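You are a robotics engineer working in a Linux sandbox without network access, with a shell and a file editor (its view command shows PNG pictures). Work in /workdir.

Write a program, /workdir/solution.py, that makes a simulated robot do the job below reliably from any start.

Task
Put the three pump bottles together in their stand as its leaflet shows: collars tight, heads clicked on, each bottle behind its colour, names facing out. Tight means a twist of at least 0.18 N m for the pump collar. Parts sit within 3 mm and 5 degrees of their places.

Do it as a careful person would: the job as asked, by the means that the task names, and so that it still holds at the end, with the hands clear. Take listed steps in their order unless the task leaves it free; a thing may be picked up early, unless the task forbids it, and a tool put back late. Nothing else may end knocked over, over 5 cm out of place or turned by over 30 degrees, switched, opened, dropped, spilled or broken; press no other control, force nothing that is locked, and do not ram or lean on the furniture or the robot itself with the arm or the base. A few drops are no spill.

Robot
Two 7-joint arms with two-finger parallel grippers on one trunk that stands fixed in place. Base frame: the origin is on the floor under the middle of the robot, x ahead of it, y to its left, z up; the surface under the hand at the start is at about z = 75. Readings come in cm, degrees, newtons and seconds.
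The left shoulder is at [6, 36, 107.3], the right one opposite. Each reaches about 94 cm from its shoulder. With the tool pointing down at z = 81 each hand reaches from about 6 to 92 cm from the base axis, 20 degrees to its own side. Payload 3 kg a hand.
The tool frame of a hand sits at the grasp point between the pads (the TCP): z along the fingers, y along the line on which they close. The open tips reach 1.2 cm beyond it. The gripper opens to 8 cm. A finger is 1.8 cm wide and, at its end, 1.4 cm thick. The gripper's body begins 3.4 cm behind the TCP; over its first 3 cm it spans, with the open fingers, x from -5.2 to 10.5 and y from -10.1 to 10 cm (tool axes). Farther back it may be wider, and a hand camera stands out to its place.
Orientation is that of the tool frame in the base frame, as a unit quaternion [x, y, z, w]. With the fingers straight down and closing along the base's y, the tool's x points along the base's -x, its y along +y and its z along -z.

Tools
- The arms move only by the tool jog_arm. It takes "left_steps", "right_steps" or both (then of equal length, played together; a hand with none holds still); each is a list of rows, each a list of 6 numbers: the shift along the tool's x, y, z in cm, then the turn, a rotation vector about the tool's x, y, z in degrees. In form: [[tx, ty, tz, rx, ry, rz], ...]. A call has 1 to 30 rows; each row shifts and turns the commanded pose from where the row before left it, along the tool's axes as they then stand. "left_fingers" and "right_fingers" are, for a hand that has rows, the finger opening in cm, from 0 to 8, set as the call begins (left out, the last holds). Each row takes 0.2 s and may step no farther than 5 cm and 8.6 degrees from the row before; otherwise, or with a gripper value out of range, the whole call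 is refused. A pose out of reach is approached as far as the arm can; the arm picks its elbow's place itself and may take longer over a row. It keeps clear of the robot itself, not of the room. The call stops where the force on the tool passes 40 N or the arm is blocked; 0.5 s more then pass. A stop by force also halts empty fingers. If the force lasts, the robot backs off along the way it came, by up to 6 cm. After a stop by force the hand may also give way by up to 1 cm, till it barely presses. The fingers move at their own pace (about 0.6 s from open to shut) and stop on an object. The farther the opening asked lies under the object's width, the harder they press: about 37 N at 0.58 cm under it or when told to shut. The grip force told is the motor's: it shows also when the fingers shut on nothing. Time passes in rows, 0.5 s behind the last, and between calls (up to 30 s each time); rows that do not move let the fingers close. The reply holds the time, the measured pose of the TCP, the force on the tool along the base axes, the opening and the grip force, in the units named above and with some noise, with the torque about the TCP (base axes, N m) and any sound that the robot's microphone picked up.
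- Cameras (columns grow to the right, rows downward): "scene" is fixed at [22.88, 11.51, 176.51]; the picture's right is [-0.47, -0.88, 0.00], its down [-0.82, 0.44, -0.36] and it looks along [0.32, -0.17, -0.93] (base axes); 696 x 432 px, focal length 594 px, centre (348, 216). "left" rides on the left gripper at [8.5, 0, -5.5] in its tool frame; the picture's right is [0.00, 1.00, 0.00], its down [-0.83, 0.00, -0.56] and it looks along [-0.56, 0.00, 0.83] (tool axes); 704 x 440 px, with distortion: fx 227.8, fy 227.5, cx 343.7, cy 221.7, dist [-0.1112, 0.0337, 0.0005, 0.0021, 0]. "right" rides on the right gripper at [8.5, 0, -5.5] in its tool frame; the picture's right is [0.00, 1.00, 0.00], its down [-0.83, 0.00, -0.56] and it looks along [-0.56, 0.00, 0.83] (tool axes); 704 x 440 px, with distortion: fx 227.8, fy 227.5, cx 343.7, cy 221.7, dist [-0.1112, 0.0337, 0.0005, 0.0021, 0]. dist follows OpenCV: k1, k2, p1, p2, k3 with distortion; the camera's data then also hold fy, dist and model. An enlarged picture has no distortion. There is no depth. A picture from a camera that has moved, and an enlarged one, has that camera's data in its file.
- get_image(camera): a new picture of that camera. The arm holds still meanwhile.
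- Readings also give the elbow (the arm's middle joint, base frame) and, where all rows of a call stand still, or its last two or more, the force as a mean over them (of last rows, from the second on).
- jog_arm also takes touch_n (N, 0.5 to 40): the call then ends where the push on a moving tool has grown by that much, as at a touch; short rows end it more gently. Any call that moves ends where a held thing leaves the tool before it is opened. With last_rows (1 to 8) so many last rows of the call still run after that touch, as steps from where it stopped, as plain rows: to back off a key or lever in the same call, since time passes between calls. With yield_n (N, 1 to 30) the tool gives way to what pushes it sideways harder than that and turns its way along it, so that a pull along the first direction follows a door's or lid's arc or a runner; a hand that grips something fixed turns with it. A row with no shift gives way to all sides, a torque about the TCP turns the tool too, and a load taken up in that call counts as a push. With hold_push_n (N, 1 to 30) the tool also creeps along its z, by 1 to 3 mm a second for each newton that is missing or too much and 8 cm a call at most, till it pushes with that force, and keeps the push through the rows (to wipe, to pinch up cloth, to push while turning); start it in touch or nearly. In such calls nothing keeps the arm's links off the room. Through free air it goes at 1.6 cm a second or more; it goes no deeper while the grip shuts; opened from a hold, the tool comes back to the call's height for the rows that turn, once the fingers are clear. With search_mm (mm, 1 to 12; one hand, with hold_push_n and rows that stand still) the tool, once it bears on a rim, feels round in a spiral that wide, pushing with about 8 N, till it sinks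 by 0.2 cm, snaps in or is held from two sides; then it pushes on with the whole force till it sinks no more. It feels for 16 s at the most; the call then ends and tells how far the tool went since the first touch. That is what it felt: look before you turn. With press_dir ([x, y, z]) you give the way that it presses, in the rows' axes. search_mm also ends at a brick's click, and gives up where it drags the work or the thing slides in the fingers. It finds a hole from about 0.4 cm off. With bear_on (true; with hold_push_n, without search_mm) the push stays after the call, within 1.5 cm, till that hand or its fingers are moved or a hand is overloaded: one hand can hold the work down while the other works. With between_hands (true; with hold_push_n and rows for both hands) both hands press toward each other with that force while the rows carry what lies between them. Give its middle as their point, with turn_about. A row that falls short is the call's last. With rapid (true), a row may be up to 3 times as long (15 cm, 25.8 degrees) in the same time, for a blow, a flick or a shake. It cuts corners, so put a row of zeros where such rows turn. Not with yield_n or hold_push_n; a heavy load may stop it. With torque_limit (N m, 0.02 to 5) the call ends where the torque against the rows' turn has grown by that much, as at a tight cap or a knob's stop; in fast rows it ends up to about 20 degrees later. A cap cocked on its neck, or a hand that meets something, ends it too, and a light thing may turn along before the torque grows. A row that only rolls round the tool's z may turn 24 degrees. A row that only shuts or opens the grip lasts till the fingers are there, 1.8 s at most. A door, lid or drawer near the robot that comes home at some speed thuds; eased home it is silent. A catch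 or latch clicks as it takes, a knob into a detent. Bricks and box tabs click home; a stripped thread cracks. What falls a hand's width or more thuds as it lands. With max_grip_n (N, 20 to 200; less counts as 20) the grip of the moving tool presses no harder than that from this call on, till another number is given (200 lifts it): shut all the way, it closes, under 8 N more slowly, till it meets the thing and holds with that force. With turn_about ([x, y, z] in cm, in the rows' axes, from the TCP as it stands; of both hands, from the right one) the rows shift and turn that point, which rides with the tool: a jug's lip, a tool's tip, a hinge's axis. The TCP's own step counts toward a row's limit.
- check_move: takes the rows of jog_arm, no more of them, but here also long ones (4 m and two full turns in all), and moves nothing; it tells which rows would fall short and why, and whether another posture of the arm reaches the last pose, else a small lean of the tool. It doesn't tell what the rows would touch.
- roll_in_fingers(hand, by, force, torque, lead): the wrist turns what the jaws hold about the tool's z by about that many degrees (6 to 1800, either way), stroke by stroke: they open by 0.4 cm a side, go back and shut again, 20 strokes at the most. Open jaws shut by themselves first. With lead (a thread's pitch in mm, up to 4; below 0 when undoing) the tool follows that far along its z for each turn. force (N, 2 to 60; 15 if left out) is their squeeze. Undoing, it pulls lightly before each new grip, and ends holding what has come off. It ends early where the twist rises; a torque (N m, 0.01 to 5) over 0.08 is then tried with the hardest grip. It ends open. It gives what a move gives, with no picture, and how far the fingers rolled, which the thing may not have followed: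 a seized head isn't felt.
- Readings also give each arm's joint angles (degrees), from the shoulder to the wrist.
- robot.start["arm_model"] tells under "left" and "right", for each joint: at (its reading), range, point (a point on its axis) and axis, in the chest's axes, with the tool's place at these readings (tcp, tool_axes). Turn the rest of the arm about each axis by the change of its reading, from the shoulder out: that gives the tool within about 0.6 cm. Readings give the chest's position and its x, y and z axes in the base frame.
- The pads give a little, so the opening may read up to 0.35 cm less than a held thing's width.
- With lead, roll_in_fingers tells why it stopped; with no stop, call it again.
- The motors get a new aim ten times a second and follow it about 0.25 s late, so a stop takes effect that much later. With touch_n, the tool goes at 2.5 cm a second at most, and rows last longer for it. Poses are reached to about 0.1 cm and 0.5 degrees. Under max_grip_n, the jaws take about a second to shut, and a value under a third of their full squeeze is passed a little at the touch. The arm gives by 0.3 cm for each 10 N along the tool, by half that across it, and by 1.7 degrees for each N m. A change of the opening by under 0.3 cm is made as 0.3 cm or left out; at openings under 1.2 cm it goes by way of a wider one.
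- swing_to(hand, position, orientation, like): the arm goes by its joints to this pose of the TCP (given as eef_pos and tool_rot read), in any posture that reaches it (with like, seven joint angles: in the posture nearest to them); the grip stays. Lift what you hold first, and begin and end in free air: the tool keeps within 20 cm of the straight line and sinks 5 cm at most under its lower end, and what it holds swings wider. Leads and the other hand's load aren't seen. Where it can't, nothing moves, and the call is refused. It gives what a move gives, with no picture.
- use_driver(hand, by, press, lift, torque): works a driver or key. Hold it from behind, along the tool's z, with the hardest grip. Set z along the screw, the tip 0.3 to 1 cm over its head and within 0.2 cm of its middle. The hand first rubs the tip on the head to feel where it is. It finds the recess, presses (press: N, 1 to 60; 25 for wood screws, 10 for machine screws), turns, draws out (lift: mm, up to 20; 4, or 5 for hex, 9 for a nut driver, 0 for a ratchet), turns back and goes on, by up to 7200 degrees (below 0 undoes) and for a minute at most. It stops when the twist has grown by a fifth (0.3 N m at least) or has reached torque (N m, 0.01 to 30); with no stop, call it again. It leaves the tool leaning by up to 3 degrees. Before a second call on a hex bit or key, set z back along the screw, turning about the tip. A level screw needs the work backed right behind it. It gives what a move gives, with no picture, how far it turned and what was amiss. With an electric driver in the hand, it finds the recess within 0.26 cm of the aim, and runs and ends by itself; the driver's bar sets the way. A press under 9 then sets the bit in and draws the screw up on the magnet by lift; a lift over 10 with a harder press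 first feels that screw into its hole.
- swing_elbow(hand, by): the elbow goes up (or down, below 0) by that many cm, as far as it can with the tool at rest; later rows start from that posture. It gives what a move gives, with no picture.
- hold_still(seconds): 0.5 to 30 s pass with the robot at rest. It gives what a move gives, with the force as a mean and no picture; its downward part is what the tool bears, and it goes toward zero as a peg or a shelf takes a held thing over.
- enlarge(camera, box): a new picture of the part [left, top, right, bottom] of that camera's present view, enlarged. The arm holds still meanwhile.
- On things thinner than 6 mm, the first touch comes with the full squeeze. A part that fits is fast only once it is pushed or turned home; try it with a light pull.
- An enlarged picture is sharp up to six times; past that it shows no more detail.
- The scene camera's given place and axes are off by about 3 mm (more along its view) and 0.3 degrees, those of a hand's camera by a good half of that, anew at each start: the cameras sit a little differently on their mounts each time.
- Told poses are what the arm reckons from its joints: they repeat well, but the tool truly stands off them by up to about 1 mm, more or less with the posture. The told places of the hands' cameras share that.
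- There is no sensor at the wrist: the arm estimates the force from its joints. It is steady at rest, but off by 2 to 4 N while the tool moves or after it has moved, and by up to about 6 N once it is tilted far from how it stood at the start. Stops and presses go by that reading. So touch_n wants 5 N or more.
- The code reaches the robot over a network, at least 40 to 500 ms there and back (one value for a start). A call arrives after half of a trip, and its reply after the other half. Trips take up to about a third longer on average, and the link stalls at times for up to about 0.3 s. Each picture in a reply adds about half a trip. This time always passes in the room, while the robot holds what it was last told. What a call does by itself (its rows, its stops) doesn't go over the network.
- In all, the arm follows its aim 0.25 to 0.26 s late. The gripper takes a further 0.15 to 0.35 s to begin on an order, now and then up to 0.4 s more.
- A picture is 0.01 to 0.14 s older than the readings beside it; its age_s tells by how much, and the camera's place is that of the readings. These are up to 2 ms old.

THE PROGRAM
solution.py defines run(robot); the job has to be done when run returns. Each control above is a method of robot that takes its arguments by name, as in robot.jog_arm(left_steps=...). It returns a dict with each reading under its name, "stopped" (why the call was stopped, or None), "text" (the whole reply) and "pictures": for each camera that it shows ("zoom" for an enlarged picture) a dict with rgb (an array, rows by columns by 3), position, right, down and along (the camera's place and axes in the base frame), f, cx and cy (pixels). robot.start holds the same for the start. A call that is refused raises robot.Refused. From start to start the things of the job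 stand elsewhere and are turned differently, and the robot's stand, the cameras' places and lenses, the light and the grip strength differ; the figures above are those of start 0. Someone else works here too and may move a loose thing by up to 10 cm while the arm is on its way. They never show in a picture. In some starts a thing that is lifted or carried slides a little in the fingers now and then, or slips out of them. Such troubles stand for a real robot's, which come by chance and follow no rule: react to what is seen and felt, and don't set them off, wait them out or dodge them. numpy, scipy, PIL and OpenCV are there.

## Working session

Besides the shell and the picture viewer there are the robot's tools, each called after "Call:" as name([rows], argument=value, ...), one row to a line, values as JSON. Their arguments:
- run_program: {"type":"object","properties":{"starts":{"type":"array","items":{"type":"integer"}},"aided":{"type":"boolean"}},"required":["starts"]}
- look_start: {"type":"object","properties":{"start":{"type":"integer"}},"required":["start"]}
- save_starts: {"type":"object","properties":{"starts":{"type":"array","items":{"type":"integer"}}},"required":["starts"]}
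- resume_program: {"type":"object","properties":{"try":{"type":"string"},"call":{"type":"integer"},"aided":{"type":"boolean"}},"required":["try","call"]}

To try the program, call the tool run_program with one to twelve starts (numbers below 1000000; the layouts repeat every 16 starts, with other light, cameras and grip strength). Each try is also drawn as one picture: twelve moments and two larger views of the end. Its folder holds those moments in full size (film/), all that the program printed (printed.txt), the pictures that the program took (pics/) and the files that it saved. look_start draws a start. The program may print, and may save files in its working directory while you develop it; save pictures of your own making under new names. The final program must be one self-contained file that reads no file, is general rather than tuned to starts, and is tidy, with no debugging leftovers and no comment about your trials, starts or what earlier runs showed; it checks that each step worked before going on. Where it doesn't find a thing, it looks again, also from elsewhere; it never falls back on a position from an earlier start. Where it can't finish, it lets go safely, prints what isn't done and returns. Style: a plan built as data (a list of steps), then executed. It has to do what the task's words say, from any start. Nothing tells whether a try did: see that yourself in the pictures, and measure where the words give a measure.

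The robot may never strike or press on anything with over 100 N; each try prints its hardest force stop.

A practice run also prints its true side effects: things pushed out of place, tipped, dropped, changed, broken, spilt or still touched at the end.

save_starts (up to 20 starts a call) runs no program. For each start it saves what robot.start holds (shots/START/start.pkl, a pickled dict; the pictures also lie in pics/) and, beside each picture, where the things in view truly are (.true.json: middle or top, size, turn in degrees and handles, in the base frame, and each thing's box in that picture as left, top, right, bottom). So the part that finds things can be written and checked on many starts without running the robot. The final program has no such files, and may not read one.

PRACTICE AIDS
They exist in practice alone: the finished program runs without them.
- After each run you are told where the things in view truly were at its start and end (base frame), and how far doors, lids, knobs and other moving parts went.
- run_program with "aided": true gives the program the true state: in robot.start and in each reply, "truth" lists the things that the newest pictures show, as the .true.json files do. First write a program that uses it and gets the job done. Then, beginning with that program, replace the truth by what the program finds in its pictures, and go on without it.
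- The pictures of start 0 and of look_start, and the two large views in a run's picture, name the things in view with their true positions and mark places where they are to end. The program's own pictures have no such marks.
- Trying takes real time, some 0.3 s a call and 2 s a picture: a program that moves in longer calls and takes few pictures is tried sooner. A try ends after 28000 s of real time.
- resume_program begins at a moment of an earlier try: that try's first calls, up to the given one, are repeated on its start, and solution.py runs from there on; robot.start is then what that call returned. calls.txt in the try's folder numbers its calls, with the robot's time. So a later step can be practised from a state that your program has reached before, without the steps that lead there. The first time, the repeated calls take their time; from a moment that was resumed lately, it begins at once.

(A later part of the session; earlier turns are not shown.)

Call:
run_program(starts=[16,17,19,21,22,23,25,26,28,29,30,31], aided=true)

```text
start 16: the program ran to its end; ended at 36 s after 33 calls; force stops 0; side effects: none; picture: runs/018_start16/film.png
truly, at the start (base frame, cm): refill bottle middle [66.0, 8.5, 82.4], turned -90.0 degrees; pump chamber middle [66.0, -26.5, 82.5], turned -90.0 degrees; pump spring middle [51.9, 2.8, 77.7], turned -165.0 degrees; pump piston middle [56.8, 5.5, 78.3], turned -48.0 degrees; refill bottle middle [66.0, 16.9, 82.4], turned -86.0 degrees; pump chamber middle [66.0, -34.0, 82.5], turned -90.0 degrees; pump spring middle [41.2, 20.8, 77.7], turned 23.0 degrees; pump piston middle [40.6, 17.7, 78.3], turned -146.0 degrees; refill bottle middle [65.5, 26.5, 82.4], turned -82.0 degrees; pump chamber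 middle [66.0, -41.5, 82.5], turned -90.0 degrees; pump spring middle [60.6, 16.4, 77.7], turned 20.0 degrees; pump piston middle [48.1, 5.2, 78.3], turned -31.0 degrees; drip tray middle [46.5, -10.5, 77.0], turned -54.0 degrees; name strip middle [43.5, 16.0, 77.6], turned -90.0 degrees; pump collar middle [57.0, -26.5, 77.6], turned -90.0 degrees; pump head middle [47.1, -26.5, 77.2], turned -90.0 degrees
truly, at the end (base frame, cm): refill bottle middle [66.0, 8.5, 82.4], turned -90.0 degrees; pump chamber middle [66.0, -26.5, 82.5], turned -90.0 degrees; pump spring middle [51.9, 2.8, 77.7], turned -165.0 degrees; pump piston middle [56.8, 5.5, 78.3], turned -48.0 degrees; refill bottle middle [66.0, 16.9, 82.4], turned -86.0 degrees; pump chamber middle [66.0, -34.0, 82.5], turned -90.0 degrees; pump spring middle [41.2, 20.8, 77.7], turned 23.0 degrees; pump piston middle [40.6, 17.7, 78.3], turned -146.0 degrees; refill bottle middle [65.5, 26.5, 82.4], turned -82.0 degrees; pump chamber middle [66.0, -41.5, 82.5], turned -90.0 degrees; pump spring middle [60.6, 16.4, 77.7], turned 20.0 degrees; pump piston middle [48.1, 5.2, 78.3], turned -31.0 degrees; drip tray middle [46.5, -10.5, 77.0], turned -54.0 degrees; name strip middle [43.5, 16.0, 77.6], turned -90.0 degrees; pump collar middle [57.0, -26.5, 77.6], turned -90.0 degrees; pump head middle [47.1, -26.5, 77.2], turned -90.0 degrees

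start 17: the program ran to its end; ended at 52 s after 33 calls; force stops 0; side effects: none; picture: runs/018_start17/film.png
truly, at the start (base frame, cm): refill bottle middle [76.0, 8.5, 82.4], turned -90.0 degrees; pump chamber middle [76.0, -26.5, 82.5], turned -90.0 degrees; pump spring middle [62.5, 14.3, 77.7], turned 2.0 degrees; pump piston middle [66.2, 26.8, 78.3], turned -59.0 degrees; refill bottle middle [76.0, 16.9, 82.4], turned -86.0 degrees; pump chamber middle [76.0, -34.0, 82.5], turned -90.0 degrees; pump spring middle [62.6, 18.4, 77.7], turned -52.0 degrees; pump piston middle [48.8, 22.5, 77.1], turned 159.0 degrees; refill bottle middle [76.0, 25.3, 82.4], turned -93.0 degrees; pump chamber middle [76.0, -41.5, 82.5], turned -90.0 degrees; pump spring middle [69.7, 8.3, 77.7], turned -75.0 degrees; pump piston middle [57.1, 19.8, 78.3], turned 34.0 degrees; drip tray middle [54.1, -5.6, 77.0], turned -60.0 degrees; name strip middle [53.5, 16.0, 77.6], turned -90.0 degrees; pump collar middle [67.0, -26.5, 77.6], turned -90.0 degrees; pump head middle [57.1, -26.5, 77.2], turned -90.0 degrees
truly, at the end (base frame, cm): refill bottle middle [76.0, 8.5, 82.4], turned -90.0 degrees; pump chamber middle [76.0, -26.5, 82.5], turned -90.0 degrees; pump spring middle [62.5, 14.3, 77.7], turned 2.0 degrees; pump piston middle [66.2, 26.8, 78.3], turned -59.0 degrees; refill bottle middle [76.0, 16.9, 82.4], turned -86.0 degrees; pump chamber middle [76.0, -34.0, 82.5], turned -90.0 degrees; pump spring middle [62.6, 18.4, 77.7], turned -52.0 degrees; pump piston middle [48.8, 22.5, 77.1], turned 159.0 degrees; refill bottle middle [76.0, 25.3, 82.4], turned -93.0 degrees; pump chamber middle [76.0, -41.5, 82.5], turned -90.0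 degrees; pump spring middle [69.7, 8.3, 77.7], turned -75.0 degrees; pump piston middle [57.1, 19.8, 78.3], turned 34.0 degrees; drip tray middle [54.1, -5.6, 77.0], turned -60.0 degrees; name strip middle [53.5, 16.0, 77.6], turned -90.0 degrees; pump collar middle [67.0, -26.5, 77.6], turned -90.0 degrees; pump head middle [57.1, -26.5, 77.2], turned -90.0 degrees

start 19: the program ran to its end; ended at 39 s after 33 calls; force stops 0; side effects: none; picture: runs/018_start19/film.png
truly, at the start (base frame, cm): refill bottle middle [66.0, 13.5, 82.4], turned -90.0 degrees; pump chamber middle [66.0, -21.5, 82.5], turned -90.0 degrees; pump spring middle [56.3, 35.4, 77.7], turned -175.0 degrees; pump piston middle [50.6, 9.5, 78.3], turned 105.0 degrees; refill bottle middle [66.0, 21.9, 82.4], turned -86.0 degrees; pump chamber middle [66.0, -29.0, 82.5], turned -90.0 degrees; pump spring middle [39.9, 9.1, 77.7], turned -2.0 degrees; pump piston middle [60.1, 25.3, 78.3], turned 126.0 degrees; refill bottle middle [66.0, 30.3, 82.4], turned -93.0 degrees; pump chamber middle [66.0, -36.5, 82.5], turned -90.0 degrees; pump spring middle [53.7, 29.3, 77.7], turned -38.0 degrees; pump piston middle [38.5, 14.8, 77.1], turned -13.0 degrees; drip tray middle [44.0, -5.6, 77.0], turned -50.0 degrees; name strip middle [43.5, 21.0, 77.6], turned -90.0 degrees; pump collar middle [57.0, -21.5, 77.6], turned -90.0 degrees; pump head middle [47.1, -21.5, 77.2], turned -90.0 degrees
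truly, at the end (base frame, cm): refill bottle middle [66.0, 13.5, 82.4], turned -90.0 degrees; pump chamber middle [66.0, -21.5, 82.5], turned -90.0 degrees; pump spring middle [56.3, 35.4, 77.7], turned -175.0 degrees; pump piston middle [50.6, 9.5, 78.3], turned 105.0 degrees; refill bottle middle [66.0, 21.9, 82.4], turned -86.0 degrees; pump chamber middle [66.0, -29.0, 82.5], turned -90.0 degrees; pump spring middle [39.9, 9.1, 77.7], turned -2.0 degrees; pump piston middle [60.1, 25.3, 78.3], turned 126.0 degrees; refill bottle middle [66.0, 30.3, 82.4], turned -93.0 degrees; pump chamber middle [66.0, -36.5, 82.5], turned -90.0 degrees; pump spring middle [53.7, 29.3, 77.7], turned -38.0 degrees; pump piston middle [38.5, 14.8, 77.1], turned -13.0 degrees; drip tray middle [44.0, -5.6, 77.0], turned -50.0 degrees; name strip middle [43.5, 21.0, 77.6], turned -90.0 degrees; pump collar middle [57.0, -21.5, 77.6], turned -90.0 degrees; pump head middle [47.1, -21.5, 77.2], turned -90.0 degrees

start 21: the program ran to its end; ended at 39 s after 33 calls; force stops 0; side effects: none; picture: runs/018_start21/film.png
truly, at the start (base frame, cm): refill bottle middle [61.0, 18.5, 82.4], turned -90.0 degrees; pump chamber middle [61.0, -16.5, 82.5], turned -90.0 degrees; pump spring middle [45.3, -2.0, 77.7], turned 24.0 degrees; pump piston middle [52.9, 28.0, 78.3], turned -66.0 degrees; refill bottle middle [61.0, 26.9, 82.4], turned -86.0 degrees; pump chamber middle [61.0, -24.0, 82.5], turned -90.0 degrees; pump spring middle [35.1, 9.2, 77.7], turned -136.0 degrees; pump piston middle [48.3, 37.5, 78.3], turned 13.0 degrees; refill bottle middle [59.7, 35.7, 82.4], turned -77.0 degrees; pump chamber middle [61.0, -31.5, 82.5], turned -90.0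 degrees; pump spring middle [45.1, 37.6, 77.7], turned 168.0 degrees; pump piston middle [54.4, 18.6, 78.3], turned -4.0 degrees; drip tray middle [35.2, -3.3, 77.0], turned -95.0 degrees; name strip middle [38.5, 26.0, 77.6], turned -90.0 degrees; pump collar middle [51.1, -16.4, 77.6], turned -36.0 degrees; pump head middle [42.1, -16.5, 77.2], turned -90.0 degrees
truly, at the end (base frame, cm): refill bottle middle [61.0, 18.5, 82.4], turned -90.0 degrees; pump chamber middle [61.0, -16.5, 82.5], turned -90.0 degrees; pump spring middle [45.3, -2.0, 77.7], turned 24.0 degrees; pump piston middle [52.9, 28.0, 78.3], turned -66.0 degrees; refill bottle middle [61.0, 26.9, 82.4], turned -86.0 degrees; pump chamber middle [61.0, -24.0, 82.5], turned -90.0 degrees; pump spring middle [35.1, 9.2, 77.7], turned -136.0 degrees; pump piston middle [48.3, 37.5, 78.3], turned 13.0 degrees; refill bottle middle [59.7, 35.7, 82.4], turned -77.0 degrees; pump chamber middle [61.0, -31.5, 82.5], turned -90.0 degrees; pump spring middle [45.1, 37.6, 77.7], turned 168.0 degrees; pump piston middle [54.4, 18.6, 78.3], turned -4.0 degrees; drip tray middle [35.2, -3.3, 77.0], turned -95.0 degrees; name strip middle [38.5, 26.0, 77.6], turned -90.0 degrees; pump collar middle [51.1, -16.4, 77.6], turned -36.0 degrees; pump head middle [42.1, -16.5, 77.2], turned -90.0 degrees

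start 22: the program ran to its end; ended at 55 s after 33 calls; force stops 0; side effects: none; picture: runs/018_start22/film.png
truly, at the start (base frame, cm): refill bottle middle [76.0, 18.5, 82.4], turned -90.0 degrees; pump chamber middle [76.0, -16.5, 82.5], turned -90.0 degrees; pump spring middle [61.6, 13.8, 77.7], turned -60.0 degrees; pump piston middle [68.7, 44.2, 75.6], turned -25.0 degrees; refill bottle middle [76.0, 26.9, 82.4], turned -86.0 degrees; pump chamber middle [76.0, -24.0, 82.5], turned -90.0 degrees; pump spring middle [52.4, 0.3, 77.7], turned -175.0 degrees; pump piston middle [48.5, 14.6, 77.1], turned 1.0 degrees; refill bottle middle [76.0, 35.3, 82.4], turned -93.0 degrees; pump chamber middle [76.0, -31.5, 82.5], turned -90.0 degrees; pump spring middle [64.5, 39.9, 77.7], turned -99.0 degrees; pump piston middle [64.7, 27.2, 78.3], turned -143.0 degrees; drip tray middle [56.0, 1.0, 77.0], turned -90.0 degrees; name strip middle [53.5, 26.0, 77.6], turned -90.0 degrees; pump collar middle [67.0, -16.5, 77.6], turned -90.0 degrees; pump head middle [57.1, -16.5, 77.2], turned -90.0 degrees
truly, at the end (base frame, cm): refill bottle middle [76.0, 18.5, 82.4], turned -90.0 degrees; pump chamber middle [76.0, -16.5, 82.5], turned -90.0 degrees; pump spring middle [61.6, 13.8, 77.7], turned -60.0 degrees; pump piston middle [68.7, 44.2, 75.6], turned -25.0 degrees; refill bottle middle [76.0, 26.9, 82.4], turned -86.0 degrees; pump chamber middle [76.0, -24.0, 82.5], turned -90.0 degrees; pump spring middle [52.4, 0.3, 77.7], turned -175.0 degrees; pump piston middle [48.5, 14.6, 77.1], turned 1.0 degrees; refill bottle middle [76.0, 35.3, 82.4], turned -93.0 degrees; pump chamber middle [76.0, -31.5, 82.5], turned -90.0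 degrees; pump spring middle [64.5, 39.9, 77.7], turned -99.0 degrees; pump piston middle [64.7, 27.2, 78.3], turned -143.0 degrees; drip tray middle [56.0, 1.0, 77.0], turned -90.0 degrees; name strip middle [53.5, 26.0, 77.6], turned -90.0 degrees; pump collar middle [67.0, -16.5, 77.6], turned -90.0 degrees; pump head middle [57.1, -16.5, 77.2], turned -90.0 degrees

start 23: the program ran to its end; ended at 53 s after 33 calls; force stops 0; side effects: none; picture: runs/018_start23/film.png
truly, at the start (base frame, cm): refill bottle middle [61.0, 18.5, 82.4], turned -90.0 degrees; pump chamber middle [61.0, -16.5, 82.5], turned -90.0 degrees; pump spring middle [43.5, 12.1, 77.7], turned 3.0 degrees; pump piston middle [36.7, -12.6, 78.3], turned 24.0 degrees; refill bottle middle [61.0, 26.9, 82.4], turned -86.0 degrees; pump chamber middle [61.0, -24.0, 82.5], turned -90.0 degrees; pump spring middle [36.2, 29.0, 77.7], turned -73.0 degrees; pump piston middle [53.9, 32.8, 78.3], turned -123.0 degrees; refill bottle middle [61.0, 35.3, 82.4], turned -93.0 degrees; pump chamber middle [61.0, -31.5, 82.5], turned -90.0 degrees; pump spring middle [55.2, 41.9, 76.5], turned 6.0 degrees; pump piston middle [39.0, 40.5, 78.3], turned 5.0 degrees; drip tray middle [39.2, -0.4, 77.0], turned -104.0 degrees; name strip middle [38.5, 26.0, 77.6], turned -90.0 degrees; pump collar middle [52.0, -16.5, 77.6], turned -90.0 degrees; pump head middle [43.0, -17.0, 77.2], turned 83.0 degrees
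truly, at the end (base frame, cm): refill bottle middle [61.0, 18.5, 82.4], turned -90.0 degrees; pump chamber middle [61.0, -16.5, 82.5], turned -90.0 degrees; pump spring middle [43.5, 12.1, 77.7], turned 3.0 degrees; pump piston middle [36.7, -12.6, 78.3], turned 24.0 degrees; refill bottle middle [61.0, 26.9, 82.4], turned -86.0 degrees; pump chamber middle [61.0, -24.0, 82.5], turned -90.0 degrees; pump spring middle [36.2, 29.0, 77.7], turned -73.0 degrees; pump piston middle [53.9, 32.8, 78.3], turned -123.0 degrees; refill bottle middle [61.0, 35.3, 82.4], turned -93.0 degrees; pump chamber middle [61.0, -31.5, 82.5], turned -90.0 degrees; pump spring middle [55.2, 41.9, 76.5], turned 6.0 degrees; pump piston middle [39.0, 40.5, 78.3], turned 5.0 degrees; drip tray middle [39.2, -0.4, 77.0], turned -104.0 degrees; name strip middle [38.5, 26.0, 77.6], turned -90.0 degrees; pump collar middle [52.0, -16.5, 77.6], turned -90.0 degrees; pump head middle [43.0, -17.0, 77.2], turned 83.0 degrees

start 25: the program ran to its end; ended at 42 s after 33 calls; force stops 0; side effects: none; picture: runs/018_start25/film.png
truly, at the start (base frame, cm): refill bottle middle [66.0, 3.5, 82.4], turned -90.0 degrees; pump chamber middle [66.0, -31.5, 82.5], turned -90.0 degrees; pump spring middle [60.6, 11.8, 77.7], turned 10.0 degrees; pump piston middle [52.3, -20.7, 78.3], turned 130.0 degrees; refill bottle middle [66.0, 11.9, 82.4], turned -86.0 degrees; pump chamber middle [66.0, -39.0, 82.5], turned -90.0 degrees; pump spring middle [46.4, 26.5, 76.6], turned -32.0 degrees; pump piston middle [56.7, 8.7, 78.3], turned -166.0 degrees; refill bottle middle [66.0, 20.3, 82.4], turned -93.0 degrees; pump chamber middle [66.0, -46.5, 82.5], turned -90.0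 degrees; pump spring middle [46.6, 14.5, 77.7], turned -153.0 degrees; pump piston middle [58.7, 24.6, 78.3], turned -74.0 degrees; drip tray middle [43.9, -18.1, 77.0], turned 113.0 degrees; name strip middle [43.5, 11.0, 77.6], turned -90.0 degrees; pump collar middle [57.0, -31.5, 77.6], turned -90.0 degrees; pump head middle [47.1, -31.5, 77.2], turned -90.0 degrees
truly, at the end (base frame, cm): refill bottle middle [66.0, 3.5, 82.4], turned -90.0 degrees; pump chamber middle [66.0, -31.5, 82.5], turned -90.0 degrees; pump spring middle [60.6, 11.8, 77.7], turned 10.0 degrees; pump piston middle [52.3, -20.7, 78.3], turned 130.0 degrees; refill bottle middle [66.0, 11.9, 82.4], turned -86.0 degrees; pump chamber middle [66.0, -39.0, 82.5], turned -90.0 degrees; pump spring middle [46.4, 26.5, 76.6], turned -32.0 degrees; pump piston middle [56.7, 8.7, 78.3], turned -166.0 degrees; refill bottle middle [66.0, 20.3, 82.4], turned -93.0 degrees; pump chamber middle [66.0, -46.5, 82.5], turned -90.0 degrees; pump spring middle [46.6, 14.5, 77.7], turned -153.0 degrees; pump piston middle [58.7, 24.6, 78.3], turned -74.0 degrees; drip tray middle [43.9, -18.1, 77.0], turned 113.0 degrees; name strip middle [43.5, 11.0, 77.6], turned -90.0 degrees; pump collar middle [57.0, -31.5, 77.6], turned -90.0 degrees; pump head middle [47.1, -31.5, 77.2], turned -90.0 degrees

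start 26: the program ran to its end; ended at 43 s after 33 calls; force stops 0; side effects: none; picture: runs/018_start26/film.png
truly, at the start (base frame, cm): refill bottle middle [56.0, 13.5, 82.4], turned -90.0 degrees; pump chamber middle [56.0, -21.5, 82.5], turned -90.0 degrees; pump spring middle [30.0, -2.8, 77.7], turned -59.0 degrees; pump piston middle [42.4, 2.3, 78.3], turned 74.0 degrees; refill bottle middle [56.0, 21.9, 82.4], turned -86.0 degrees; pump chamber middle [56.0, -29.0, 82.5], turned -90.0 degrees; pump spring middle [28.5, 6.2, 76.5], turned 129.0 degrees; pump piston middle [39.4, 7.1, 78.3], turned -103.0 degrees; refill bottle middle [56.0, 30.3, 82.4], turned -93.0 degrees; pump chamber middle [56.0, -36.5, 82.5], turned -90.0 degrees; pump spring middle [37.6, 22.3, 77.7], turned 112.0 degrees; pump piston middle [32.2, 2.3, 78.3], turned 173.0 degrees; drip tray middle [36.0, -4.0, 77.0], turned -90.0 degrees; name strip middle [33.5, 21.0, 77.6], turned -90.0 degrees; pump collar middle [48.5, -22.2, 77.6], turned -16.0 degrees; pump head middle [38.3, -22.2, 77.2], turned -117.0 degrees
truly, at the end (base frame, cm): refill bottle middle [56.0, 13.5, 82.4], turned -90.0 degrees; pump chamber middle [56.0, -21.5, 82.5], turned -90.0 degrees; pump spring middle [30.0, -2.8, 77.7], turned -59.0 degrees; pump piston middle [42.4, 2.3, 78.3], turned 74.0 degrees; refill bottle middle [56.0, 21.9, 82.4], turned -86.0 degrees; pump chamber middle [56.0, -29.0, 82.5], turned -90.0 degrees; pump spring middle [28.5, 6.2, 76.5], turned 129.0 degrees; pump piston middle [39.4, 7.1, 78.3], turned -103.0 degrees; refill bottle middle [56.0, 30.3, 82.4], turned -93.0 degrees; pump chamber middle [56.0, -36.5, 82.5], turned -90.0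 degrees; pump spring middle [37.6, 22.3, 77.7], turned 112.0 degrees; pump piston middle [32.2, 2.3, 78.3], turned 173.0 degrees; drip tray middle [36.0, -4.0, 77.0], turned -90.0 degrees; name strip middle [33.5, 21.0, 77.6], turned -90.0 degrees; pump collar middle [48.5, -22.2, 77.6], turned -16.0 degrees; pump head middle [38.3, -22.2, 77.2], turned -117.0 degrees

start 28: the program ran to its end; ended at 40 s after 33 calls; force stops 0; side effects: none; picture: runs/018_start28/film.png
truly, at the start (base frame, cm): refill bottle middle [61.0, 13.5, 82.4], turned -90.0 degrees; pump chamber middle [61.0, -21.5, 82.5], turned -90.0 degrees; pump spring middle [32.9, 11.5, 75.6], turned 78.0 degrees; pump piston middle [41.5, 23.6, 78.3], turned -75.0 degrees; refill bottle middle [61.0, 21.9, 82.4], turned -86.0 degrees; pump chamber middle [61.0, -29.0, 82.5], turned -90.0 degrees; pump spring middle [42.5, 20.0, 77.7], turned -59.0 degrees; pump piston middle [45.9, -0.8, 78.3], turned 132.0 degrees; refill bottle middle [61.0, 30.3, 82.4], turned -93.0 degrees; pump chamber middle [61.0, -36.5, 82.5], turned -90.0 degrees; pump spring middle [65.3, -2.9, 77.7], turned 90.0 degrees; pump piston middle [35.1, 23.9, 78.3], turned -24.0 degrees; drip tray middle [39.3, -7.7, 77.0], turned 77.0 degrees; name strip middle [38.5, 21.0, 77.6], turned -90.0 degrees; pump collar middle [52.0, -21.5, 77.6], turned -90.0 degrees; pump head middle [45.1, -23.6, 77.2], turned 12.0 degrees
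truly, at the end (base frame, cm): refill bottle middle [61.0, 13.5, 82.4], turned -90.0 degrees; pump chamber middle [61.0, -21.5, 82.5], turned -90.0 degrees; pump spring middle [32.9, 11.5, 75.6], turned 78.0 degrees; pump piston middle [41.5, 23.6, 78.3], turned -75.0 degrees; refill bottle middle [61.0, 21.9, 82.4], turned -86.0 degrees; pump chamber middle [61.0, -29.0, 82.5], turned -90.0 degrees; pump spring middle [42.5, 20.0, 77.7], turned -59.0 degrees; pump piston middle [45.9, -0.8, 78.3], turned 132.0 degrees; refill bottle middle [61.0, 30.3, 82.4], turned -93.0 degrees; pump chamber middle [61.0, -36.5, 82.5], turned -90.0 degrees; pump spring middle [65.3, -2.9, 77.7], turned 90.0 degrees; pump piston middle [35.1, 23.9, 78.3], turned -24.0 degrees; drip tray middle [39.3, -7.7, 77.0], turned 77.0 degrees; name strip middle [38.5, 21.0, 77.6], turned -90.0 degrees; pump collar middle [52.0, -21.5, 77.6], turned -90.0 degrees; pump head middle [45.1, -23.6, 77.2], turned 12.0 degrees

start 29: the program ran to its end; ended at 47 s after 33 calls; force stops 0; side effects: none; picture: runs/018_start29/film.png
truly, at the start (base frame, cm): refill bottle middle [61.0, 13.5, 82.4], turned -90.0 degrees; pump chamber middle [61.0, -21.5, 82.5], turned -90.0 degrees; pump spring middle [65.1, -3.2, 77.7], turned 73.0 degrees; pump piston middle [49.0, 20.6, 78.3], turned -130.0 degrees; refill bottle middle [61.0, 21.9, 82.4], turned -86.0 degrees; pump chamber middle [61.0, -29.0, 82.5], turned -90.0 degrees; pump spring middle [35.6, 5.5, 77.7], turned 75.0 degrees; pump piston middle [54.4, 12.3, 78.3], turned -154.0 degrees; refill bottle middle [61.0, 30.3, 82.4], turned -93.0 degrees; pump chamber middle [61.0, -36.5, 82.5], turned -90.0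 degrees; pump spring middle [36.0, 20.1, 77.7], turned -66.0 degrees; pump piston middle [44.7, 35.5, 78.3], turned -123.0 degrees; drip tray middle [40.7, -6.6, 77.0], turned -118.0 degrees; name strip middle [38.5, 21.0, 77.6], turned -90.0 degrees; pump collar middle [52.0, -21.5, 77.6], turned -90.0 degrees; pump head middle [42.1, -21.5, 77.2], turned -90.0 degrees
truly, at the end (base frame, cm): refill bottle middle [61.0, 13.5, 82.4], turned -90.0 degrees; pump chamber middle [61.0, -21.5, 82.5], turned -90.0 degrees; pump spring middle [65.1, -3.2, 77.7], turned 73.0 degrees; pump piston middle [49.0, 20.6, 78.3], turned -130.0 degrees; refill bottle middle [61.0, 21.9, 82.4], turned -86.0 degrees; pump chamber middle [61.0, -29.0, 82.5], turned -90.0 degrees; pump spring middle [35.6, 5.5, 77.7], turned 75.0 degrees; pump piston middle [54.4, 12.3, 78.3], turned -154.0 degrees; refill bottle middle [61.0, 30.3, 82.4], turned -93.0 degrees; pump chamber middle [61.0, -36.5, 82.5], turned -90.0 degrees; pump spring middle [36.0, 20.1, 77.7], turned -66.0 degrees; pump piston middle [44.7, 35.5, 78.3], turned -123.0 degrees; drip tray middle [40.7, -6.6, 77.0], turned -118.0 degrees; name strip middle [38.5, 21.0, 77.6], turned -90.0 degrees; pump collar middle [52.0, -21.5, 77.6], turned -90.0 degrees; pump head middle [42.1, -21.5, 77.2], turned -90.0 degrees

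start 30: the program ran to its end; ended at 44 s after 33 calls; force stops 0; side effects: none; picture: runs/018_start30/film.png
truly, at the start (base frame, cm): refill bottle middle [66.0, 18.5, 82.4], turned -90.0 degrees; pump chamber middle [66.0, -16.5, 82.5], turned -90.0 degrees; pump spring middle [46.3, 33.2, 77.7], turned 137.0 degrees; pump piston middle [57.9, 19.2, 78.3], turned -34.0 degrees; refill bottle middle [66.0, 26.9, 82.4], turned -86.0 degrees; pump chamber middle [66.0, -24.0, 82.5], turned -90.0 degrees; pump spring middle [46.2, 27.9, 77.7], turned -78.0 degrees; pump piston middle [45.9, 15.2, 78.3], turned 94.0 degrees; refill bottle middle [64.9, 37.2, 82.4], turned 41.0 degrees; pump chamber middle [66.0, -31.5, 82.5], turned -90.0 degrees; pump spring middle [58.5, 37.4, 77.7], turned -2.0 degrees; pump piston middle [54.5, 23.4, 78.3], turned 0.0 degrees; drip tray middle [40.4, 0.8, 77.0], turned -81.0 degrees; name strip middle [43.5, 26.0, 77.6], turned -90.0 degrees; pump collar middle [57.0, -16.5, 77.6], turned -90.0 degrees; pump head middle [50.0, -18.0, 77.2], turned 10.0 degrees
truly, at the end (base frame, cm): refill bottle middle [66.0, 18.5, 82.4], turned -90.0 degrees; pump chamber middle [66.0, -16.5, 82.5], turned -90.0 degrees; pump spring middle [46.3, 33.2, 77.7], turned 137.0 degrees; pump piston middle [57.9, 19.2, 78.3], turned -34.0 degrees; refill bottle middle [66.0, 26.9, 82.4], turned -86.0 degrees; pump chamber middle [66.0, -24.0, 82.5], turned -90.0 degrees; pump spring middle [46.2, 27.9, 77.7], turned -78.0 degrees; pump piston middle [45.9, 15.2, 78.3], turned 94.0 degrees; refill bottle middle [64.9, 37.2, 82.4], turned 41.0 degrees; pump chamber middle [66.0, -31.5, 82.5], turned -90.0 degrees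; pump spring middle [58.5, 37.4, 77.7], turned -2.0 degrees; pump piston middle [54.5, 23.4, 78.3], turned 0.0 degrees; drip tray middle [40.4, 0.8, 77.0], turned -81.0 degrees; name strip middle [43.5, 26.0, 77.6], turned -90.0 degrees; pump collar middle [57.0, -16.5, 77.6], turned -90.0 degrees; pump head middle [50.0, -18.0, 77.2], turned 10.0 degrees

start 31: the program ran to its end; ended at 41 s after 33 calls; force stops 0; side effects: none; picture: runs/018_start31/film.png
truly, at the start (base frame, cm): refill bottle middle [61.0, 13.5, 82.4], turned -90.0 degrees; pump chamber middle [61.0, -21.5, 82.5], turned -90.0 degrees; pump spring middle [42.3, 10.5, 77.7], turned -41.0 degrees; pump piston middle [34.6, 27.8, 78.3], turned 40.0 degrees; refill bottle middle [61.0, 21.9, 82.4], turned -86.0 degrees; pump chamber middle [61.0, -29.0, 82.5], turned -90.0 degrees; pump spring middle [50.3, 17.0, 77.7], turned -123.0 degrees; pump piston middle [50.1, 26.7, 78.3], turned -47.0 degrees; refill bottle middle [61.0, 30.3, 82.4], turned -93.0 degrees; pump chamber middle [61.0, -36.5, 82.5], turned -90.0 degrees; pump spring middle [47.5, 14.4, 77.7], turned -88.0 degrees; pump piston middle [50.6, 12.8, 78.3], turned -140.0 degrees; drip tray middle [33.4, -6.6, 76.6], turned -87.0 degrees; name strip middle [38.5, 21.0, 77.6], turned -90.0 degrees; pump collar middle [52.0, -21.5, 77.6], turned -90.0 degrees; pump head middle [41.9, -20.2, 77.2], turned 179.0 degrees
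truly, at the end (base frame, cm): refill bottle middle [61.0, 13.5, 82.4], turned -90.0 degrees; pump chamber middle [61.0, -21.5, 82.5], turned -90.0 degrees; pump spring middle [42.3, 10.5, 77.7], turned -41.0 degrees; pump piston middle [34.6, 27.8, 78.3], turned 40.0 degrees; refill bottle middle [61.0, 21.9, 82.4], turned -86.0 degrees; pump chamber middle [61.0, -29.0, 82.5], turned -90.0 degrees; pump spring middle [50.3, 17.0, 77.7], turned -123.0 degrees; pump piston middle [50.1, 26.7, 78.3], turned -47.0 degrees; refill bottle middle [61.0, 30.3, 82.4], turned -93.0 degrees; pump chamber middle [61.0, -36.5, 82.5], turned -90.0 degrees; pump spring middle [47.5, 14.4, 77.7], turned -88.0 degrees; pump piston middle [50.6, 12.8, 78.3], turned -140.0 degrees; drip tray middle [33.4, -6.6, 76.6], turned -87.0 degrees; name strip middle [38.5, 21.0, 77.6], turned -90.0 degrees; pump collar middle [52.0, -21.5, 77.6], turned -90.0 degrees; pump head middle [41.9, -20.2, 77.2], turned 179.0 degrees
```

```bash
cd /workdir; ls runs | tail -12; head -1 runs/0{18,19,2?}_*/log.txt | grep -v "^$" | paste - - ; grep -h "stopped\|out of reach" runs/0{18,19,2?}_*/log.txt | cut -c1-250
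```

```text
018_start16
018_start17
018_start19
018_start21
018_start22
018_start23
018_start25
018_start26
018_start28
018_start29
018_start30
018_start31
==> runs/018_start16/log.txt <==	66 -9 [66.0, 8.5, 82.4]
==> runs/018_start17/log.txt <==	76 -9 [76.0, 8.5, 82.4]
==> runs/018_start19/log.txt <==	66 -4 [66.0, 13.5, 82.4]
==> runs/018_start21/log.txt <==	61 1 [61.0, 18.5, 82.4]
==> runs/018_start22/log.txt <==	76 1 [76.0, 18.5, 82.4]
==> runs/018_start23/log.txt <==	61 1 [61.0, 18.5, 82.4]
==> runs/018_start25/log.txt <==	66 -14 [66.0, 3.5, 82.4]
==> runs/018_start26/log.txt <==	56 -4 [56.0, 13.5, 82.4]
==> runs/018_start28/log.txt <==	61 -4 [61.0, 13.5, 82.4]
==> runs/018_start29/log.txt <==	61 -4 [61.0, 13.5, 82.4]
==> runs/018_start30/log.txt <==	66 1 [66.0, 18.5, 82.4]
==> runs/018_start31/log.txt <==	61 -4 [61.0, 13.5, 82.4]head: cannot open 'runs/019_*/log.txt' for reading: No such file or directory
head: cannot open 'runs/02?_*/log.txt' for reading: No such file or directory
grep: runs/019_*/log.txt: No such file or directory
grep: runs/02?_*/log.txt: No such file or directory
```

```bash
cd /workdir && ls && ls src dev && cat src/10_geometry.py
```

```text
dev
lg.sh
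mont.py
pics
runs
shots
solution.py
src
start0
v
dev:
cam0.py
dimfit.py
e1.py
e2.py
e3.py
e4.py
e5.py
e6.py
e7.py
e8.py
fit_board.py
fit_fingers.py
fit_fingers2.py
fit_parts.py
fit_stand.py
fit_tray.py
lib0.py
rec.py
tools.py

src:
10_geometry.py
20_models.py
30_vision.py
import math
from dataclasses import dataclass, field
from functools import cached_property, lru_cache
from itertools import product

import cv2
import numpy as np
from scipy.ndimage import map_coordinates
from scipy.spatial import ConvexHull
from scipy.spatial.transform import Rotation

X, Y, Z = np.eye(3)


# ---------------------------------------------------------------- poses

def unit(v):
    v = np.asarray(v, float)
    return v / np.maximum(np.linalg.norm(v, axis=-1, keepdims=True), 1e-12)


def turn(axis, degrees):
    return Rotation.from_rotvec(math.radians(degrees) * unit(axis)).as_matrix()


def wrap(degrees, period=360.0):
    return (degrees + period / 2) % period - period / 2


def angle_between(a, b):
    return math.degrees(math.acos(np.clip(unit(a) @ unit(b), -1, 1)))


class Pose:
    """A place p and an orientation R; poses chain with @."""

    def __init__(self, p=(0, 0, 0), R=None):
        self.p = np.array(p, float)
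        self.R = np.eye(3) if R is None else np.array(R, float)

    def __matmul__(self, other):
        return Pose(self.p + self.R @ other.p, self.R @ other.R)

    def __call__(self, points):
        return np.asarray(points, float) @ self.R.T + self.p

    def inverse(self):
        return Pose(-self.R.T @ self.p, self.R.T)

    def shifted(self, by):
        return Pose(self.p + by, self.R)

    def turned(self, axis, degrees, about=None):
        about = self.p if about is None else about
        Q = turn(axis, degrees)
        return Pose(about + Q @ (self.p - about), Q @ self.R)

    def toward(self, other, share):
        swing = Rotation.from_matrix(self.R.T @ other.R).as_rotvec()
        return Pose(self.p + share * (other.p - self.p), self.R @ Rotation.from_rotvec(share * swing).as_matrix())

    def gap(self, other):
        """Distance in cm and angle in degrees to another pose."""
        cosine = (np.trace(self.R.T @ other.R) - 1) / 2
        return float(np.linalg.norm(other.p - self.p)), math.degrees(math.acos(np.clip(cosine, -1, 1)))

    @property
    def yaw(self):
        return math.degrees(math.atan2(self.R[1, 0] - self.R[0, 1], self.R[0, 0] + self.R[1, 1]))

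    @property
    def lean(self):
        return angle_between(self.R[:, 2], Z)


# ---------------------------------------------------------------- shapes

def ring(a, b, r, z, x=0.0, y=0.0):
    """A level rectangle of half sizes a, b with corners rounded by r."""
    steps = 1 if r == 0 else 10
    points = []
    for quarter, (sx, sy) in enumerate(((1, 1), (-1, 1), (-1, -1), (1, -1))):
        for t in (quarter + np.linspace(0, 1, steps + 1)[:steps + (r > 0)]) * math.pi / 2:
            points.append((x + sx * (a - r) + r * math.cos(t), y + sy * (b - r) + r * math.sin(t), z))
    points = np.array(points)
    return points[np.linalg.norm(points - np.roll(points, 1, 0), axis=1) > 1e-6]


def disc(r, z):
    return ring(r, r, r, z)


def along(corners, spacing):
    """Evenly spaced points on an open polyline, with their directions."""
    lengths = np.linalg.norm(np.diff(corners, axis=0), axis=1)
    ends = np.cumsum(lengths)
    count = max(1, round(ends[-1] / spacing))
    s = (np.arange(count) + 0.5) * ends[-1] / count
    i = np.searchsorted(ends, s)
    directions = (corners[i + 1] - corners[i]) / lengths[i, None]
    return corners[i + 1] - directions * (ends[i] - s)[:, None], directions


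class Solid:
    """The convex hull of some rings; those named in `creases` show as edges even inside the outline."""

    def __init__(self, *rings, creases=None):
        self.rings = rings
        self.creases = range(len(rings)) if creases is None else creases
        self.points = np.vstack(rings)
        self.ring_of = np.concatenate([np.full(len(r), k) for k, r in enumerate(rings)])
        self.planes = np.unique(ConvexHull(self.points).equations.round(6), axis=0)

    def outside(self, points):
        """About how far each point lies outside (below zero: inside)."""
        return (points @ self.planes[:, :3].T + self.planes[:, 3]).max(axis=1)

    def crossing(self, points, directions, grow):
        """Where rays enter and leave the solid, grown by a skin."""
        height = points @ self.planes[:, :3].T + self.planes[:, 3] - grow
        rate = directions @ self.planes[:, :3].T
        t = -height / np.where(np.abs(rate) < 1e-9, 1e-9, rate)
        entering = rate <= -1e-9
        return np.maximum(np.where(entering, t, 0).max(axis=1), 0), np.where(entering, np.inf, t).min(axis=1)


def box(x0, x1, y0, y1, z0, z1, r=0.0, creases=None):
    middle = ((x0 + x1) / 2, (y0 + y1) / 2)
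    return Solid(*(ring((x1 - x0) / 2, (y1 - y0) / 2, r, z, *middle) for z in (z0, z1)), creases=creases)


def lathe(*profile, creases=None):
    return Solid(*(disc(r, z) for r, z in profile), creases=creases)


class Shape:
    """Convex solids less convex holes, with printed lines (marks) on them."""

    def __init__(self, solids, holes=(), marks=()):
        self.solids, self.holes, self.marks = list(solids), list(holes), list(marks)
        self.points = np.vstack([s.points for s in self.solids] + self.marks)
        self.low, self.high = self.points.min(axis=0), self.points.max(axis=0)
        self.middle = (self.low + self.high) / 2
        self.radius = float(np.linalg.norm(self.points - self.middle, axis=1).max())
        self._skin = None

    def hides(self, points, eye):
        """Which points the shape hides from an eye (all in the shape's frame)."""
        directions = unit(eye - points)
        holes = [h.crossing(points, directions, 0.03) for h in self.holes]
        hidden = np.zeros(len(points), bool)
        for solid in self.solids:
            enter, leave = solid.crossing(points, directions, -0.012)
            blocked = leave > enter + 0.01
            for hole_enter, hole_leave in holes:
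                blocked &= ~((hole_enter <= enter + 1e-6) & (hole_leave >= leave))
            hidden |= blocked
        return hidden

    def outside(self, points):
        distance = np.min([s.outside(points) for s in self.solids], axis=0)
        for hole in self.holes:
            distance = np.maximum(distance, -hole.outside(points))
        return distance

    @property
    def skin(self):
        """Points spread over the surface, for clearance tests."""
        if self._skin is None:
            spacing, layers = 0.5 + self.radius / 25, []
            for solid in self.solids:
                for a, b in zip(solid.rings, solid.rings[1:]):
                    count = math.ceil(np.linalg.norm(a - b, axis=1).max() / spacing)
                    for share in np.linspace(0, 1, count + 1):
                        between = a + share * (b - a)
                        layers.append(along(np.vstack([between, between[:1]]), spacing)[0])
                        if len(a) == 4:
                            layers.append(between)
            self._skin = np.vstack(layers)
        return self._skin
```

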